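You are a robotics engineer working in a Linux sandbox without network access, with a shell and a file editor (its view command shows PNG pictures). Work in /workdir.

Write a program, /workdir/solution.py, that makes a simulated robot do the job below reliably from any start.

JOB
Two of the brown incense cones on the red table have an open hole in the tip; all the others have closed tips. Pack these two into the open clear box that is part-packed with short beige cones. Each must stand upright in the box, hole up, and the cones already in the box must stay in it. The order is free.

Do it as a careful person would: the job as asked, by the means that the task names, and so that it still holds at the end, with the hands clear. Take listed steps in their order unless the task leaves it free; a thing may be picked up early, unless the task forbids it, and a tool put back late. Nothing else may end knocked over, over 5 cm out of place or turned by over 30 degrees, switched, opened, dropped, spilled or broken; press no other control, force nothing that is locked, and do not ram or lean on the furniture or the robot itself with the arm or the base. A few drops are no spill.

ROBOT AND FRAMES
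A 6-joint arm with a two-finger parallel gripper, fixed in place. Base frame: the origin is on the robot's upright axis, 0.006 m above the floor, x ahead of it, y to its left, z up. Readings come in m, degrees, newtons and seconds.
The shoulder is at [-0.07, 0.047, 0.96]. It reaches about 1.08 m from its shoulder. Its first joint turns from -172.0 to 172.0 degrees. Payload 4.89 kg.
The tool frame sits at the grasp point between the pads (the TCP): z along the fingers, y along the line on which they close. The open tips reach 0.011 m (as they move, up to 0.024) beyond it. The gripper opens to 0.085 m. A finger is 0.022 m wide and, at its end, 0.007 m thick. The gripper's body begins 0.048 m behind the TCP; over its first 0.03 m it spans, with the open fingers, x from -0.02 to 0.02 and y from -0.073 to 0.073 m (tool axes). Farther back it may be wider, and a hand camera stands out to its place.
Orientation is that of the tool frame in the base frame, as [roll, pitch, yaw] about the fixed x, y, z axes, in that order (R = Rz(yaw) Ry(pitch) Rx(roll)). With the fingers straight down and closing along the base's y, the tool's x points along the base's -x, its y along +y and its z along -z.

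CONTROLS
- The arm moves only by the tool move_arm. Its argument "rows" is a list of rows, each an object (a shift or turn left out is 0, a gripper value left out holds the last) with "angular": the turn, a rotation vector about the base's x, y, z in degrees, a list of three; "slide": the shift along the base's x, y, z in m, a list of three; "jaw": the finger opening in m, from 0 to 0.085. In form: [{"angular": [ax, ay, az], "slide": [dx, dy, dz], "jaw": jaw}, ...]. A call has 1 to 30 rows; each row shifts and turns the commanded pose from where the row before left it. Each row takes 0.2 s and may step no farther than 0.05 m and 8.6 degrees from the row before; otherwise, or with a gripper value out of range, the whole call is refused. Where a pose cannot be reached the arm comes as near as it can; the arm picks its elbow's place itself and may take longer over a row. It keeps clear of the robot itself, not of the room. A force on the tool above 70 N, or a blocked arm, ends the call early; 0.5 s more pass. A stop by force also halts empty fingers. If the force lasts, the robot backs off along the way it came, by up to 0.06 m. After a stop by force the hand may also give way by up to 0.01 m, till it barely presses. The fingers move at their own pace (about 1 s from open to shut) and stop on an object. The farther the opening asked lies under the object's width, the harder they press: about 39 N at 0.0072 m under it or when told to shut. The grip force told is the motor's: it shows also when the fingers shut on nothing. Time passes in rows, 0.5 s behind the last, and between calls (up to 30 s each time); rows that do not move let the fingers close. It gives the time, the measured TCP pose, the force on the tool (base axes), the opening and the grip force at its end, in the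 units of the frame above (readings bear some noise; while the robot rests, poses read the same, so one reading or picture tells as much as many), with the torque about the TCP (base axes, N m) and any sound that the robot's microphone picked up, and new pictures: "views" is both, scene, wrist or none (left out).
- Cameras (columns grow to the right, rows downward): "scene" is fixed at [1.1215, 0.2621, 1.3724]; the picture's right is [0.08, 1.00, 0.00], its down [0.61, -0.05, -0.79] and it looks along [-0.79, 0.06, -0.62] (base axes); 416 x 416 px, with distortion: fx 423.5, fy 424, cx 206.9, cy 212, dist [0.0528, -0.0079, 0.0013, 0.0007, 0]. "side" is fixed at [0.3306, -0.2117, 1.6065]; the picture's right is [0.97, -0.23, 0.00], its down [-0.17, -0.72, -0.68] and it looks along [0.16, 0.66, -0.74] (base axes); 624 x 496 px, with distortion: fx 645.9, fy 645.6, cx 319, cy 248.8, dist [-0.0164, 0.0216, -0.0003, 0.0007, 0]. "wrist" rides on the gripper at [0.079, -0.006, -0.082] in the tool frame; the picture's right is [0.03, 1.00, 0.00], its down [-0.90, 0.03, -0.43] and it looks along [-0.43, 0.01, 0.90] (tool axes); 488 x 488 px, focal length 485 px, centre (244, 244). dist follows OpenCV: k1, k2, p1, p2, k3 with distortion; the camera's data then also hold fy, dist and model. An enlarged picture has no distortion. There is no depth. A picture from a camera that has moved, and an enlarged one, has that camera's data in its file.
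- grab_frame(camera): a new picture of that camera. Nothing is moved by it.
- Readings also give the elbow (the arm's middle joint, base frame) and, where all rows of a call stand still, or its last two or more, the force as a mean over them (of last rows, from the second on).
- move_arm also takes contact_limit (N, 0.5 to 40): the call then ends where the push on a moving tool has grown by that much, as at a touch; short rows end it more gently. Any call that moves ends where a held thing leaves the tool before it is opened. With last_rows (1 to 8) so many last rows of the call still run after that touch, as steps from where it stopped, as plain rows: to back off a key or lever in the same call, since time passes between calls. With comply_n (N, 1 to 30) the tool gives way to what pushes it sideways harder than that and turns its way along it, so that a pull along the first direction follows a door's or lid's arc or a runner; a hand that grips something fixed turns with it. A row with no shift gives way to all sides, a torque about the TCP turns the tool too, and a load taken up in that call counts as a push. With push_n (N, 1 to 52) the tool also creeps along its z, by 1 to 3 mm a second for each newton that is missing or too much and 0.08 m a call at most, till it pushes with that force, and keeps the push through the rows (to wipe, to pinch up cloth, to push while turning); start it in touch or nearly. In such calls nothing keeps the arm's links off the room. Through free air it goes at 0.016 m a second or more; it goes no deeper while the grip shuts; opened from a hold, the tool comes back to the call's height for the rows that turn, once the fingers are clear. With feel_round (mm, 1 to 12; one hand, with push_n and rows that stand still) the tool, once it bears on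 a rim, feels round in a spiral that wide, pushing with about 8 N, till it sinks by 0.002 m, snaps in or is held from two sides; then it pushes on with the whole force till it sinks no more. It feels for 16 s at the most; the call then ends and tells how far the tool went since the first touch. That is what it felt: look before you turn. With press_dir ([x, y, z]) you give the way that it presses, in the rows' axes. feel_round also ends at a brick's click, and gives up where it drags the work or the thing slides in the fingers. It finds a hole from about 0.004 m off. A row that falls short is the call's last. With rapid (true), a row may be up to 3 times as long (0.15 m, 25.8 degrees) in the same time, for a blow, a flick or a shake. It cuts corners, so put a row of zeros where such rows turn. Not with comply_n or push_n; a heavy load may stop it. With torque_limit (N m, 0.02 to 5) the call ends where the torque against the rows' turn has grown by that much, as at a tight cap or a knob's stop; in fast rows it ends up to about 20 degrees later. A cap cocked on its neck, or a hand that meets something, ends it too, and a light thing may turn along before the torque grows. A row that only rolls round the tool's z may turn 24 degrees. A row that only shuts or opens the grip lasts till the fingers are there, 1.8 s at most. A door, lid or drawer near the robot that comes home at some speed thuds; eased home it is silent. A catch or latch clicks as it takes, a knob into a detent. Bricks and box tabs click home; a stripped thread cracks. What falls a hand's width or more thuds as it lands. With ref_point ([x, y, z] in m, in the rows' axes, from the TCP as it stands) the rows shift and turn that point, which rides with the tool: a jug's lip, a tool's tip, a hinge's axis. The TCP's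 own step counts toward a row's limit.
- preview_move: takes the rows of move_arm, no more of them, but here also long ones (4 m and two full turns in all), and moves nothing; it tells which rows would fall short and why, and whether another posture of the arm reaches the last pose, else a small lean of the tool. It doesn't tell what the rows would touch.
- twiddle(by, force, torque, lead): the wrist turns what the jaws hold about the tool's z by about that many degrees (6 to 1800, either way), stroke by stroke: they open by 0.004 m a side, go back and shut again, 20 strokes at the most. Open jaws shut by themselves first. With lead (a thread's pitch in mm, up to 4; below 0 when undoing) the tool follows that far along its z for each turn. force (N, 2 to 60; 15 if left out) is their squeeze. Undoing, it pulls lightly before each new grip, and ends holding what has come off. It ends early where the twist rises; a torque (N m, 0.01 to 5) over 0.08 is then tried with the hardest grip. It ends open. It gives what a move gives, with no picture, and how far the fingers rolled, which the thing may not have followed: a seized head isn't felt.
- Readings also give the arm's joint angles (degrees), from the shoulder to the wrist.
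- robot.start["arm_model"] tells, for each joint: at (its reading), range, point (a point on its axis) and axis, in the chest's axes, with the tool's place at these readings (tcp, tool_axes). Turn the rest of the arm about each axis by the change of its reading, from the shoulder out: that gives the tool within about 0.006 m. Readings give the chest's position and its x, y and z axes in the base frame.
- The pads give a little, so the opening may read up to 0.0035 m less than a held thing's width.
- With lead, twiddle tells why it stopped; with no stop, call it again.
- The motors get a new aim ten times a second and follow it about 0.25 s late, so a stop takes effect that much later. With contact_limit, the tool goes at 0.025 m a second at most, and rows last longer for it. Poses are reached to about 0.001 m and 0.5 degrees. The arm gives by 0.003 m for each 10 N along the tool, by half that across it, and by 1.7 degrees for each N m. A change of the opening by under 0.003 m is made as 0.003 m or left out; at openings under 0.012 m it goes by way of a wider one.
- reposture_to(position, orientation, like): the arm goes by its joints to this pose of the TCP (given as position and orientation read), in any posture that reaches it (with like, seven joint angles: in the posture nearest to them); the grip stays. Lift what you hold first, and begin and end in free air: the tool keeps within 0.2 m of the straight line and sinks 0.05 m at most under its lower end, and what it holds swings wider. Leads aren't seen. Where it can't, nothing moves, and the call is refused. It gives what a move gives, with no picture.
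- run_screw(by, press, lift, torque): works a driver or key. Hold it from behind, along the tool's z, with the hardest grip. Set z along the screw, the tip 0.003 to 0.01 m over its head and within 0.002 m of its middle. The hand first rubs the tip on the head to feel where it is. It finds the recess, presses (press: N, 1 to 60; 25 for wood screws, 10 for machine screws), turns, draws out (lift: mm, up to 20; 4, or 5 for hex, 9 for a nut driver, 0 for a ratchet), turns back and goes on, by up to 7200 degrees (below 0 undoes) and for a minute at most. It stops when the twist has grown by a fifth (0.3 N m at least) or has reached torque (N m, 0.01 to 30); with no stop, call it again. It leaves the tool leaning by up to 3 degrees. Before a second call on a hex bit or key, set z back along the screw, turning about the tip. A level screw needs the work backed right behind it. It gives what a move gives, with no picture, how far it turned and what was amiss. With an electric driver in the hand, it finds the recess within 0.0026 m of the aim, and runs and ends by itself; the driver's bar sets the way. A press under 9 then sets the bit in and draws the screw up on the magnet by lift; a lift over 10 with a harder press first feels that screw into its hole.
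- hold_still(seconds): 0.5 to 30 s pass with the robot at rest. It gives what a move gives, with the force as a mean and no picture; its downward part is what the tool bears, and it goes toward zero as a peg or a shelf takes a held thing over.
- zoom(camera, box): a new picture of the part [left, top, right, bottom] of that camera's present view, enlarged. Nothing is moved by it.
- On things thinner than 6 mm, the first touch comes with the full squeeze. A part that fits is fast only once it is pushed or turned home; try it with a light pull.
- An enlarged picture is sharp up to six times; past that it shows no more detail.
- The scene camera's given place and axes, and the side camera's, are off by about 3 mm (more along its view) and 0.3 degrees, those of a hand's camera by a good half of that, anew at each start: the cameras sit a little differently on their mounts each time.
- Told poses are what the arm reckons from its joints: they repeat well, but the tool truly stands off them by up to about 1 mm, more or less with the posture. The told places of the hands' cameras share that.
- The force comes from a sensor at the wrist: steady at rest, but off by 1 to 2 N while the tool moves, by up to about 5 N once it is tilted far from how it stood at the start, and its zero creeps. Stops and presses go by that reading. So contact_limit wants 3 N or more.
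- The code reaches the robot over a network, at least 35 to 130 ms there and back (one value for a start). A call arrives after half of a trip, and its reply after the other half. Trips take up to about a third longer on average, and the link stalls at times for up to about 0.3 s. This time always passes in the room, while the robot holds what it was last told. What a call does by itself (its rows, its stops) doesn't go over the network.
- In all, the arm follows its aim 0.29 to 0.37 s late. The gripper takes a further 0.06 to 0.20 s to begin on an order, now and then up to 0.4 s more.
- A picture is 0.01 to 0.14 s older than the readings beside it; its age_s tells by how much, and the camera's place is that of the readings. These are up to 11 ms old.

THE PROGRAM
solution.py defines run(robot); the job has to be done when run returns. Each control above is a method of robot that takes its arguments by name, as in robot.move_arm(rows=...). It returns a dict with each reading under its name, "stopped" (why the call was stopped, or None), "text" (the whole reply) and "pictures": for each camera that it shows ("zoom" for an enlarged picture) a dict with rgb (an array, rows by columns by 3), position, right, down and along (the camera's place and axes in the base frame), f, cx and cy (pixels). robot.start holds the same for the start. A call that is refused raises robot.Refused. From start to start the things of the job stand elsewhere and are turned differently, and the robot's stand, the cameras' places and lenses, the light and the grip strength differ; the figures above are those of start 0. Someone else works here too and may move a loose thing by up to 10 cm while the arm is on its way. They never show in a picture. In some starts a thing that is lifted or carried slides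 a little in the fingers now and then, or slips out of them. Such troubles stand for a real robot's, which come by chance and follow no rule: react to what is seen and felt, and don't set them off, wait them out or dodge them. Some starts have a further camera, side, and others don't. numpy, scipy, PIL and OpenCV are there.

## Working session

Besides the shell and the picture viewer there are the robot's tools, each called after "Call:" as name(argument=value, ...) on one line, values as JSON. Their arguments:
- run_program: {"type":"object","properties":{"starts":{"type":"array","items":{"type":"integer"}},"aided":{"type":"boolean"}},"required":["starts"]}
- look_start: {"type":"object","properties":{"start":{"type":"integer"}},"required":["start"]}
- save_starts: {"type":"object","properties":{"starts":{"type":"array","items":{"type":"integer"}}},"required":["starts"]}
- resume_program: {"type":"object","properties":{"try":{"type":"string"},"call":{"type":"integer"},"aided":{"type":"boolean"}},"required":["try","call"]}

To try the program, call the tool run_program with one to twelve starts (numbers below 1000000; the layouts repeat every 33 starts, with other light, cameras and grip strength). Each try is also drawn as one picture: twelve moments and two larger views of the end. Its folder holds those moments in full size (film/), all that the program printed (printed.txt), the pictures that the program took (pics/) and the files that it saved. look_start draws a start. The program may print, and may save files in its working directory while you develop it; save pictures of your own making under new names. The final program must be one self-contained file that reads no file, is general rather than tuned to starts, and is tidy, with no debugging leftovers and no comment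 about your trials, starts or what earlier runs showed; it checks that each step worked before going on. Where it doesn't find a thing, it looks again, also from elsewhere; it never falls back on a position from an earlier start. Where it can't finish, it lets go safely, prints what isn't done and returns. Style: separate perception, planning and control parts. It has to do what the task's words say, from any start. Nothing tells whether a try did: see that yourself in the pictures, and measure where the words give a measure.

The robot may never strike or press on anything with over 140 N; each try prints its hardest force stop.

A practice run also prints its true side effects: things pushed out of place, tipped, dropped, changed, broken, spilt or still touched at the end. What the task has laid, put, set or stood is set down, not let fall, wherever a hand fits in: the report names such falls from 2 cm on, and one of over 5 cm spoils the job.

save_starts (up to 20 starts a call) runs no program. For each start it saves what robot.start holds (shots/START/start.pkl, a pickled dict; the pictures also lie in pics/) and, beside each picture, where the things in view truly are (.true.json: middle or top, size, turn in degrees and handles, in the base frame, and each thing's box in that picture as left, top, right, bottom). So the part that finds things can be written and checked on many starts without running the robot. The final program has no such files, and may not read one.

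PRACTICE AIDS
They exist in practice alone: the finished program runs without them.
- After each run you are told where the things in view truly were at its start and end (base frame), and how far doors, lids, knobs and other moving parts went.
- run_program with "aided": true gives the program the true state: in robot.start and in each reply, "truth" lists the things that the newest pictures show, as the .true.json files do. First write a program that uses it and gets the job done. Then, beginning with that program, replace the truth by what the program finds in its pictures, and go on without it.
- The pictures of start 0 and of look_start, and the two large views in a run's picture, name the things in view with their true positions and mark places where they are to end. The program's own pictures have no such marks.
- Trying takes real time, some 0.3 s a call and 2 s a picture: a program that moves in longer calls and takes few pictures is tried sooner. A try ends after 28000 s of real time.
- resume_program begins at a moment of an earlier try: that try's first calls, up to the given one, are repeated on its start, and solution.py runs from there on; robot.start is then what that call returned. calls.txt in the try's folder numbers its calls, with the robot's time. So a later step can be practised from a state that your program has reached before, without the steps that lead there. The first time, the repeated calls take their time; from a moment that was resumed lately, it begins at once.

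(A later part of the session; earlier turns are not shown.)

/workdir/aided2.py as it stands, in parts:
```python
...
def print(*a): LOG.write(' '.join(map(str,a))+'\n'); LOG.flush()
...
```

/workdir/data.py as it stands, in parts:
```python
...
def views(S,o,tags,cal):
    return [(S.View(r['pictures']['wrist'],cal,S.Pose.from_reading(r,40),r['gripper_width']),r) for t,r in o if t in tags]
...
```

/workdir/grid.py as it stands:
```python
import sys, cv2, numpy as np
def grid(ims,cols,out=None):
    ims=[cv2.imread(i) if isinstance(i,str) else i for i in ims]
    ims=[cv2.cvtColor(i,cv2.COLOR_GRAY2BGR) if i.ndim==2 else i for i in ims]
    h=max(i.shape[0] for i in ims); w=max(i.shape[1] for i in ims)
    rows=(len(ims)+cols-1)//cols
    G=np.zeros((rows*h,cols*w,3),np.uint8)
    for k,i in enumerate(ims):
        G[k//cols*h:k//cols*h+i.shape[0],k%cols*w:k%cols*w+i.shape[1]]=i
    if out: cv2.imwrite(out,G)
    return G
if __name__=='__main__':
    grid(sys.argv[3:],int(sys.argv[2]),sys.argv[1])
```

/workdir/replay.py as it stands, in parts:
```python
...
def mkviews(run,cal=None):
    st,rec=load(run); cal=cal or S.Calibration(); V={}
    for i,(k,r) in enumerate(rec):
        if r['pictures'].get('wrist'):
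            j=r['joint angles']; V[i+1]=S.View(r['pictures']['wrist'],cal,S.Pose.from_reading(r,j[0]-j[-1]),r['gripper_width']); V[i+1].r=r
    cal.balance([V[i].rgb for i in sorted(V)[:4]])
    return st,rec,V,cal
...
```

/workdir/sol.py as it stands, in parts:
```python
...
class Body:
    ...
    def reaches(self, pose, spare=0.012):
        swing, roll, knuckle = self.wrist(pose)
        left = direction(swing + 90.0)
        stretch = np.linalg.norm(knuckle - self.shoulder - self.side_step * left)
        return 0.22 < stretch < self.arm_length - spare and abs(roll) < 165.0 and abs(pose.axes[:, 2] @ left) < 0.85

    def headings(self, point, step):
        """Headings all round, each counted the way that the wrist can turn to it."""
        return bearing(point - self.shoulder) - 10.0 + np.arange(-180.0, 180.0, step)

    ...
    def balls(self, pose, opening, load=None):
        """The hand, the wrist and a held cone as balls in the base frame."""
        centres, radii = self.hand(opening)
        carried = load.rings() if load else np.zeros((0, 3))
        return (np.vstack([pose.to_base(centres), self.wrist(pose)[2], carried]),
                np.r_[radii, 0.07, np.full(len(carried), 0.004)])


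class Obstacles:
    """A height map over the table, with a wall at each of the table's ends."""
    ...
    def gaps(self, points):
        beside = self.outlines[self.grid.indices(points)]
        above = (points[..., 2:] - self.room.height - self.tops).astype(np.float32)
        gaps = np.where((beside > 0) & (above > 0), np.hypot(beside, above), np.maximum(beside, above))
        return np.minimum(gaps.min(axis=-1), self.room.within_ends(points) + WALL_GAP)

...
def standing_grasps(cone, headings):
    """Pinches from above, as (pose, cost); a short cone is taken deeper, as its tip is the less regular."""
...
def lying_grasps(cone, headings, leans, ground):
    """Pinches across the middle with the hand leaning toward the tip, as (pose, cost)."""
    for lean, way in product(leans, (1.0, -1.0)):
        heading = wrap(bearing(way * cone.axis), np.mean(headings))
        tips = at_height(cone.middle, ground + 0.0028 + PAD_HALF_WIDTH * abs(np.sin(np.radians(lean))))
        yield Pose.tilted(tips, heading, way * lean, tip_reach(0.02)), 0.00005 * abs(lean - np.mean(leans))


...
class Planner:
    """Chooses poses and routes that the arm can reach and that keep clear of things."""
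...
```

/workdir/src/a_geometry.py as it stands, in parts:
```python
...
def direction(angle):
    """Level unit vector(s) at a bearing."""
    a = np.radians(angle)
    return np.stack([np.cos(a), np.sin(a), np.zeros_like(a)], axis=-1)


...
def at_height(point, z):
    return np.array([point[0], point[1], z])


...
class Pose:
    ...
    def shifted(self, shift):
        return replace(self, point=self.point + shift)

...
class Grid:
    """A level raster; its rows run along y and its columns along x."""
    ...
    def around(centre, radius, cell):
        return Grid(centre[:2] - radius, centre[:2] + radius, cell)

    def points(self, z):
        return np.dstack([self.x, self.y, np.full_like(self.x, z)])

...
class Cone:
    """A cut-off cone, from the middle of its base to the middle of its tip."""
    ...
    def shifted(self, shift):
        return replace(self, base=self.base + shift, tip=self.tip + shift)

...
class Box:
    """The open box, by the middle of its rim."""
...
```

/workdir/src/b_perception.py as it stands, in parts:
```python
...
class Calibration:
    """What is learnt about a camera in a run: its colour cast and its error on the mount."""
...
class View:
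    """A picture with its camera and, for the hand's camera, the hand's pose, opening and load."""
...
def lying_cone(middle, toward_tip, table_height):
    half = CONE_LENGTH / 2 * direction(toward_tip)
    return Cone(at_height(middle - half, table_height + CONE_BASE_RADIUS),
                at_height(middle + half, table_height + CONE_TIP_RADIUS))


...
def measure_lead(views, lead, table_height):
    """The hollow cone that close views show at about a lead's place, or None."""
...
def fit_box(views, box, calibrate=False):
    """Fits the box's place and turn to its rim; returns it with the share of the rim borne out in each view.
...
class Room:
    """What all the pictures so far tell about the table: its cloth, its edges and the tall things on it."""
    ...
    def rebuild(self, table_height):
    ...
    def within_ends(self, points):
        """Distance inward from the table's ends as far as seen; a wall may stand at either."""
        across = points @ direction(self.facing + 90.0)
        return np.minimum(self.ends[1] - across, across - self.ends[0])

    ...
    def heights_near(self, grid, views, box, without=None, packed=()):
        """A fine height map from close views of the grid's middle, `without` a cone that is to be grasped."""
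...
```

```bash
cd /workdir && cat > lg.sh <<'E'
# lg.sh run from to : log lines, shortened
awk -v a=${2:-0} -v b=${3:-9999} '{n=substr($1,2)+0; if ($1!~/^#/ || (n>=a && n<=b)) print}' runs/$1/log.txt | grep -v -E " scan | find_boxes |check_pose| inspect " | sed -E 's/ box\[[^]]*\]-?[0-9.]+//; s/, Grasp\(.*\) (\+[0-9]+)\]/ \1]/; s/stopped in row/row/; s/the force on the tool changed.*/touch/; s/\([0-9.]+s\)//; s/measure_//; s/  +/ /g; s/, /,/g' | cut -c1-${4:-210}
E
sh lg.sh 010_start0 12; echo; sh lg.sh 010_start7 12 52; echo; sh lg.sh 010_start10 12 50
```

```text
#12 fit_box -> [Box([664.0,204.7,754.6] -38.4 0.995),[0.969,0.865,0.969,0.969,0.969,0.917,0.906]] TRUE [264,668,773]t0 [408,410,777]t0
#16 standing_cone -> Cone(b=[407.4,410.4,753.5] d=[-0.6,-0.6,43.3] r=11.6/6.5) TRUE [264,668,773]t0 [408,410,777]t0
#20 standing_cone -> Cone(b=[262.3,668.2,753.0] d=[-1.6,-3.3,37.9] r=12.2/7.6) TRUE [264,668,773]t0 [408,410,777]t0
#20 grasps -> [Grasp(Pose([261,663,800] h=83 tilt=-8/0) o=35 d=15.0) +90] 
#22 confirm_cone -> Cone(b=[262.7,668.6,753.1] d=[-1.7,-3.8,37.6] r=12.1/7.1) TRUE [264,668,773]t0 [408,410,777]t0
#23 confirm_cone -> None TRUE [267,590,773]t0 [408,410,777]t0
#26 find_lying_cones -> [[Cone(b=[373.5,545.9,764.4] d=[42.3,7.5,-5.6] r=11.8/6.2),0.5530]] 
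#26 recover [the cone is not where it was] -> None 
#30 standing_cone -> Cone(b=[265.6,590.1,753.2] d=[-2.0,-3.1,37.6] r=12.0/7.1) TRUE [267,590,773]t0 [408,410,777]t0
#30 grasps -> [Grasp(Pose([264,588,800] h=61 tilt=0/0) o=34 d=15.5) +831] 
#32 confirm_cone -> Cone(b=[265.7,590.5,753.3] d=[-2.1,-3.5,37.5] r=11.9/6.9) TRUE [267,590,773]t0 [408,410,777]t0
#33 confirm_cone -> Cone(b=[266.1,591.0,753.4] d=[-2.0,-3.8,37.3] r=12.0/6.7) TRUE [267,590,773]t0 [408,410,777]t0
#34 confirm_cone -> Cone(b=[266.2,591.3,753.4] d=[-2.0,-4.1,37.2] r=12.1/6.6) TRUE [267,590,773]t0 [408,410,777]t0
#35 t 96.4 [0.2645,0.5894,0.7997] jaw 0.01380295651301099 w 0.018 18.5 F [-0.3,0.1,0.3] []
#36 slot -> [Pose([673,170,801] h=-128 tilt=0/0),0.0001] 
#38 held_cone [Cone(b=[672.4,167.6,821.1] d=[2.6,3.5,37.3] r=12.0/6.7),[0.674,0.17,0.843]] -> Cone(b=[672.0,167.1,821.0] d=[3.2,4.5,37.2] r=12.0/6.6) TRUE [408,410,777]t0 [673,168,841]t0
#38 slot -> [Pose([673,170,801] h=-118 tilt=0/0),0.0003] 
#39 fit_box -> [Box([664.3,204.6,754.6] -38.2 0.995),[0.646]] TRUE [408,410,777]t0 [674,168,842]t0
#41 t 116.8 [0.6737,0.1699,0.8015] jaw None w 0.018 18.2 F [-0.1,0.3,0.2] row 9: touch
#48 fit_box -> [Box([664.1,204.8,754.6] -38.4 0.995),[0.969,0.969,0.979,0.979]] TRUE [408,410,777]t0 [673,168,775]t0
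#48 standing_cone -> Cone(b=[672.7,168.1,755.3] d=[2.0,4.0,39.5] r=11.5/6.7) TRUE [408,410,777]t0 [673,168,775]t0
#48 grasps -> [Grasp(Pose([407,410,807] h=30 tilt=0/0) o=32 d=14.0) +1229] 
#50 confirm_cone -> Cone(b=[407.8,410.6,753.5] d=[-0.9,-0.8,43.2] r=11.7/6.3) TRUE [408,410,777]t0 [673,168,775]t0
#51 confirm_cone -> Cone(b=[408.1,411.0,753.5] d=[-1.0,-1.0,43.2] r=11.8/6.3) TRUE [408,410,777]t0 [673,168,775]t0
#52 confirm_cone -> Cone(b=[408.1,411.0,753.6] d=[-1.1,-1.2,43.1] r=11.9/6.2) TRUE [408,410,777]t0 [673,168,775]t0
#53 t 145.2 [0.4087,0.4107,0.8052] jaw 0.012179706012083662 w 0.016 17.3 F [-0.1,0.0,0.8] []
#54 slot -> [Pose([652,185,806] h=82 tilt=0/0),-0.0018] 
#55 held_cone [Cone(b=[683.4,235.6,820.0] d=[0.1,-1.5,43.2] r=11.8/6.3),[0.683,0.235,0.849]] -> Cone(b=[683.3,235.9,820.1] d=[-0.3,-2.1,43.1] r=11.8/6.3) TRUE [673,168,775]t0 [684,234,843]t0
#55 slot -> [Pose([652,186,806] h=82 tilt=0/0),-0.0018] 
#56 fit_box -> [Box([664.0,204.8,754.6] -38.4 0.995),[0.604]] TRUE [653,185,844]t0 [673,168,775]t0
#57 t 155.8 [0.6543,0.1872,0.8128] jaw None w 0.016 17.0 F [-0.3,-0.1,0.4] row 13: touch
#58 recover [the cone did not come to stand at the height expected] -> None 
#58 slot -> [Pose([653,186,806] h=82 tilt=0/0),-0.0018] 
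#59 held_cone [Cone(b=[691.7,225.2,821.9] d=[-0.1,-1.9,43.1] r=11.8/6.3),[0.692,0.224,0.851]] -> Cone(b=[691.5,224.9,821.8] d=[-0.3,-1.8,43.2] r=11.8/6.3) TRUE [673,168,775]t0 [692,224,845]t0
#59 slot -> [Pose([653,186,806] h=82 tilt=0/0),-0.0018] 
#60 fit_box -> [Box([664.1,204.8,754.6] -38.5 0.995),[0.615]] TRUE [652,184,846]t0 [673,168,775]t0
#62 t 166.9 [0.6519,0.1856,0.8068] jaw None w 0.016 17.2 F [-0.2,0.1,0.7] row 10: touch
#63 t 168.5 [0.6519,0.1856,0.8068] jaw 0.02 w 0.0201 0.1 F [0.3,0.0,0.5] []
#69 fit_box -> [Box([664.0,204.5,754.6] -38.4 0.995),[0.958,0.979,0.979,0.979]] TRUE [652,184,779]t0 [676,167,775]t0
#69 standing_cone -> Cone(b=[675.3,166.4,755.3] d=[2.2,3.7,38.7] r=11.6/6.9) TRUE [652,184,779]t0 [676,167,775]t0
#69 standing_cone -> Cone(b=[651.3,184.1,755.3] d=[0.4,-0.5,42.7] r=11.2/6.6) TRUE [652,184,779]t0 [676,167,775]t0
END 179.9 [652,184,779]t0 [676,167,775]t0

#14 standing_cone -> Cone(b=[279.1,629.5,750.4] d=[0.6,3.7,38.2] r=11.9/7.1) TRUE [279,630,770]t0 [476,867,773]t0
#19 standing_cone -> Cone(b=[475.4,866.9,750.3] d=[0.3,-1.0,43.4] r=11.5/6.6) TRUE [279,630,770]t0 [476,867,773]t0
#19 grasps -> [Grasp(Pose([280,632,797] h=71 tilt=0/0) o=34 d=15.5) +977] 
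#21 confirm_cone -> Cone(b=[279.4,629.8,750.4] d=[0.6,3.6,38.2] r=12.0/7.1) TRUE [279,630,770]t0 [476,867,773]t0
#22 confirm_cone -> Cone(b=[279.5,629.9,750.4] d=[0.6,3.6,38.1] r=12.0/7.2) TRUE [279,630,770]t0 [476,867,773]t0
#23 confirm_cone -> Cone(b=[279.5,629.9,750.4] d=[0.5,3.6,38.1] r=12.0/7.1) TRUE [279,630,770]t0 [476,867,773]t0
#24 t 65.5 [0.2797,0.633,0.7964] jaw 0.014301831162691774 w 0.0175 17.9 F [1.0,0.7,0.5] []
#25 slot -> [Pose([642,325,798] h=47 tilt=0/0),0.0004] 
#26 t 69.9 [0.3923,0.5686,0.8641] jaw None w 0.0127 0.1 F [1.0,0.9,0.3] row 5: the held thing left the tool; the commande []
#28 find_lying_cones -> [[Cone(b=[309.4,568.0,761.5] d=[-21.5,37.2,-5.6] r=11.8/6.2),0.6692],[Cone(b=[372.0,597.8,761.5] d=[42.3,-7.5,-5.6] r=11.8/6.2),0.6139],[Cone(b=[427.4,642.1,761.5] d=[27.6,32.9,-5.6] r=1
#28 recover [the cone has slipped out of the fingers] -> None 
#32 standing_cone -> Cone(b=[303.8,578.6,750.3] d=[-1.3,3.7,38.2] r=11.9/7.1) TRUE [304,579,770]t0 [476,867,773]t0
#32 grasps -> [Grasp(Pose([303,581,797] h=67 tilt=0/0) o=34 d=15.5) +1189] 
#34 confirm_cone -> Cone(b=[304.3,578.8,750.3] d=[-1.4,3.5,38.2] r=11.9/7.0) TRUE [304,579,770]t0 [476,867,773]t0
#35 confirm_cone -> Cone(b=[304.5,578.9,750.3] d=[-1.5,3.5,38.2] r=12.0/6.9) TRUE [304,579,770]t0 [476,867,773]t0
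#36 confirm_cone -> Cone(b=[304.6,579.1,750.3] d=[-1.6,3.5,38.1] r=12.0/6.7) TRUE [304,579,770]t0 [476,867,773]t0
#37 t 95.1 [0.3031,0.581,0.7976] jaw 0.013836207901457495 w 0.0173 17.8 F [0.9,0.4,0.9] []
#38 slot -> [Pose([640,324,799] h=47 tilt=0/0),0.0016] 
#39 held_cone [Cone(b=[651.0,410.6,819.1] d=[-0.4,3.9,38.1] r=12.0/6.9),[0.651,0.413,0.842]] -> Cone(b=[651.5,410.4,819.0] d=[-1.2,4.2,38.1] r=11.8/6.8) TRUE [476,867,773]t0 [650,410,839]t1
#39 slot -> [Pose([641,324,799] h=47 tilt=0/0),0.0015] 
#40 fit_box -> [Box([635.6,360.9,751.7] -43.1 0.998),[0.646]] TRUE [476,867,773]t0 [640,321,839]t0
#42 t 110.8 [0.6407,0.324,0.7993] jaw None w 0.0173 17.7 F [1.6,0.8,0.0] row 10: touch
#43 t 112.4 [0.6407,0.324,0.7993] jaw 0.0213 w 0.0213 0.0 F [1.2,0.6,-0.3] []
#49 fit_box -> [Box([635.4,360.1,751.7] -43.1 0.998),[0.958,0.969,0.969,0.969]] TRUE [476,867,773]t0 [640,322,772]t0
#49 standing_cone -> Cone(b=[640.4,321.1,752.3] d=[0.1,4.6,38.8] r=11.5/7.0) TRUE [476,867,773]t0 [640,322,772]t0
#49 grasps -> [] 
#50 recover [there is no room to grasp the cone] -> None 
END 230.8 [476,867,773]t0 [640,322,772]t0

#13 standing_cone -> Cone(b=[454.8,849.6,762.4] d=[-0.5,-0.8,43.5] r=11.7/6.7) TRUE [370,583,782]t0 [455,850,785]t0
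#17 standing_cone -> Cone(b=[369.3,582.7,762.4] d=[3.2,2.2,37.9] r=11.9/7.1) TRUE [370,583,782]t0 [455,850,785]t0
#17 grasps -> [Grasp(Pose([372,584,809] h=42 tilt=0/0) o=34 d=15.5) +1134] 
#19 confirm_cone -> Cone(b=[369.5,582.7,762.4] d=[3.2,2.1,37.9] r=12.0/7.2) TRUE [370,583,782]t0 [455,850,785]t0
#20 confirm_cone -> Cone(b=[369.5,582.9,762.4] d=[3.1,2.1,37.8] r=12.1/7.3) TRUE [370,583,782]t0 [455,850,785]t0
#21 confirm_cone -> Cone(b=[369.6,582.8,762.4] d=[3.2,2.1,37.9] r=12.1/7.2) TRUE [370,583,782]t0 [455,850,785]t0
#22 t 60.6 [0.3698,0.5828,0.8094] jaw 0.014504850236646202 w 0.0176 20.2 F [0.2,0.1,0.2] []
#23 slot -> [Pose([643,339,811] h=-140 tilt=0/0),0.0004] 
#25 held_cone [Cone(b=[641.7,337.8,830.3] d=[-3.1,-1.7,37.9] r=12.1/7.3),[0.64,0.337,0.853]] -> Cone(b=[642.0,338.0,829.1] d=[-1.8,-0.9,38.0] r=12.1/7.2) TRUE [455,850,785]t0 [641,337,845]t1
#25 slot -> [Pose([643,338,812] h=-140 tilt=0/0),0.0010] 
#26 fit_box -> [Box([643.2,375.7,763.8] -50.1 0.997),[0.677]] TRUE [455,850,785]t0 [641,336,846]t1
#28 t 79.0 [0.6416,0.337,0.816] jaw None w 0.016 36.4 F [0.1,0.3,0.8] row 6: touch
#29 t 80.5 [0.6416,0.337,0.816] jaw 0.02 w 0.0195 0.1 F [0.3,0.0,0.5] []
#35 fit_box -> [Box([643.3,375.6,763.8] -50.3 0.997),[1.0,1.0,1.0,1.0]] TRUE [455,850,785]t0 [641,336,784]t0
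#35 standing_cone -> Cone(b=[640.6,335.6,764.1] d=[-3.2,-0.7,39.7] r=11.8/7.0) TRUE [455,850,785]t0 [641,336,784]t0
#35 grasps -> [Grasp(Pose([455,845,816] h=95 tilt=-12/-0) o=33 d=14.0) +70] 
#38 confirm_cone -> Cone(b=[454.8,850.3,762.4] d=[-0.5,-1.0,43.4] r=11.9/6.5) TRUE [455,850,785]t0 [641,336,784]t0
#39 confirm_cone -> Cone(b=[454.8,850.4,762.5] d=[-0.5,-1.2,43.3] r=12.1/6.4) TRUE [455,850,785]t0 [641,336,784]t0
#40 confirm_cone -> Cone(b=[454.7,851.3,762.5] d=[-0.5,-1.3,43.3] r=12.2/6.2) TRUE [455,850,785]t0 [641,336,784]t0
#41 t 110.3 [0.4541,0.8471,0.815] jaw 0.012542549298783179 w 0.016 17.1 F [0.7,-0.4,0.2] []
#42 t 112.2 [0.4538,0.8472,0.8828] jaw None w 0.0124 0.1 F [0.9,0.2,-0.6] row 6: the held thing left the tool; the commande []
#44 find_lying_cones -> [[Cone(b=[418.1,844.1,773.6] d=[-42.3,7.5,-5.6] r=11.8/6.2),0.9260]] 
#44 recover [the cone has slipped out of the fingers] -> None 
#49 lying_cone -> Cone(b=[417.3,842.4,774.3] d=[-43.2,11.6,-5.3] r=12.3/6.4) TRUE [396,848,771]t96 [641,336,784]t0
#49 grasps -> [] 
#49 grasps -> [] 
#50 find_lying_cones -> [[Cone(b=[416.4,844.4,773.6] d=[-42.3,7.5,-5.6] r=11.8/6.2),0.9249]] 
#50 recover [there is no room to grasp the fallen cone] -> None 
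END 237.8 [396,848,771]t96 [641,336,784]t0
```

```bash
cd /workdir && cat >> replay.py <<'E'
def setup(run,upto):
    """room, box and calibration from the recorded views up to a call"""
    import re
    st,rec,V,cal=mkviews(run); L=[l for l in open(f'runs/{run}/log.txt') if ' fit_box ' in l][0]
    n=int(L.split()[0][1:]); x,y,z,yaw=map(float,re.search(r'Box\(\[(.*?), (.*?), (.*?)\] (\S+)',L).groups())
    box,_=S.fit_box([V[i] for i in sorted(V) if i<=n][-7:],S.Box(np.array([x,y,z+41.5])/1e3,yaw),True)
    room=S.Room([S.View(p,S.Calibration()) for k,p in st['pictures'].items() if k!='wrist'])
    room.views=[V[i] for i in sorted(V) if i<=upto and V[i].r['gripper_width']>.08]; room.rebuild(box.table_height)
    return st,rec,V,box,room,S.Planner(st,room)
def hmap(H,top=.16,size=440): return cv2.resize(cv2.applyColorMap((H/top*255).clip(0,255).astype('u1'),cv2.COLORMAP_VIRIDIS),(size,size),interpolation=0)
def pic(v,size=440): return cv2.resize(np.clip(v.rgb[...,::-1],0,255).astype('u1'),(size,size),interpolation=cv2.INTER_AREA)
def truths(im,g,V,size=440):
    k=size/(g.x.shape[0]*g.cell); seen=set()
    for v in V:
        for t in v.r.get('truth',[]):
            if 'centre' in t and max(t['size'][:2])>.05:
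                c=(np.array(t['centre'][:2])-g.low)*k; cv2.polylines(im,[cv2.boxPoints((tuple(c),tuple(np.array(t['size'][:2])*k),t['yaw'])).astype(int)],True,(0,0,255),1)
    return im
E
python3 - <<'E'
from replay import *
ims=[]
for run,upto,vs,lead in (('010_start7',49,range(16,20),S.Cone(np.array([.4754,.8669,.75]),np.array([.4754,.8669,.793]))),('010_start10',49,range(45,50),S.lying_cone(np.array([.396,.848,0]),165.,.762))):
    st,rec,V,box,room,P=setup(run,upto); views=[V[i] for i in vs if i in V]
    c=S.measure_lead(views,lead,room.height); g=S.Grid.around(c.middle,.22,.001); H=room.heights_near(g,views,box,c); ob=S.Obstacles(room,g,H)
    print(run,'wall',room.within_ends(c.middle),[((v.origin-c.middle)*1e3).round() for v in views])
    hs=P.body.headings(c.middle,10.); R=[]
    for pose,cost in (S.lying_grasps(c,hs,np.arange(-40,65,10.).tolist(),c.lowest) if c.lying else S.standing_grasps(c,hs)):
        if not P.body.reaches(pose): continue
        C,r=P.body.balls(pose,.025); C[r==0,2]=np.maximum(C[r==0,2],room.height+.007); gp=ob.gaps(C)-r; i=gp.argmin()
        R.append((round(gp[i]*1e3,1),round(pose.heading),round(pose.lean@S.direction(pose.heading+90.)),P.body.reaches(pose.shifted(S.LIFT*S.UP)),((C[i]-pose.point)@pose.axes*1e3).round(),((C[i]-S.at_height(c.middle,room.height))*1e3).round()))
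    for x in sorted(R,key=lambda x:-x[0])[:6]: print(*x)
    im=truths(hmap(H),g,views); im[abs(room.within_ends(g.points(0)))[:440,:440]<.001]=255; cv2.circle(im,(220,220),12,(255,255,255),1)
    ims+=[im[::-1],pic(views[0]),pic(views[2])]
grid(ims,3,'my/g.png')
E
```

```text
010_start7 wall 0.19505629812998648 [array([-40., -48., 276.]), array([ 51., -45., 276.]), array([ 43., -12., 276.]), array([-41.,  25., 276.])]
-0.5 94 -36 True [-11. -20.  24.] [19. 13. 39.]
-0.5 -86 36 True [11. 20. 24.] [19. 13. 39.]
-1.5 94 -32 True [ -8. -69. -62.] [ 71. -31. 109.]
-2.0 84 -36 True [ -8.  62. -48.] [-64. -27.  95.]
-2.0 -96 36 True [  8. -62. -48.] [-64. -27.  95.]
-4.5 84 -32 True [ -8.  68. -62.] [-72. -30. 109.]
010_start10 wall 0.17619551050197918 [array([-45., -50., 291.]), array([ 48., -43., 291.]), array([ 45.,  25., 292.]), array([-50.,  38., 292.])]
-38.3 165 10 False [  -0.    0. -115.] [-23.   6. 142.]
-38.3 -15 -10 False [   0.   -0. -115.] [-23.   6. 142.]
-52.0 165 20 False [ -8. -69. -82.] [-25.  78. 104.]
-52.0 -15 -20 False [  8.  69. -82.] [-25.  78. 104.]
-52.7 165 30 True [  0. -69. -62.] [-24.  77.  83.]
-52.7 -15 -30 True [  0.  69. -62.] [-24.  77.  83.]
```

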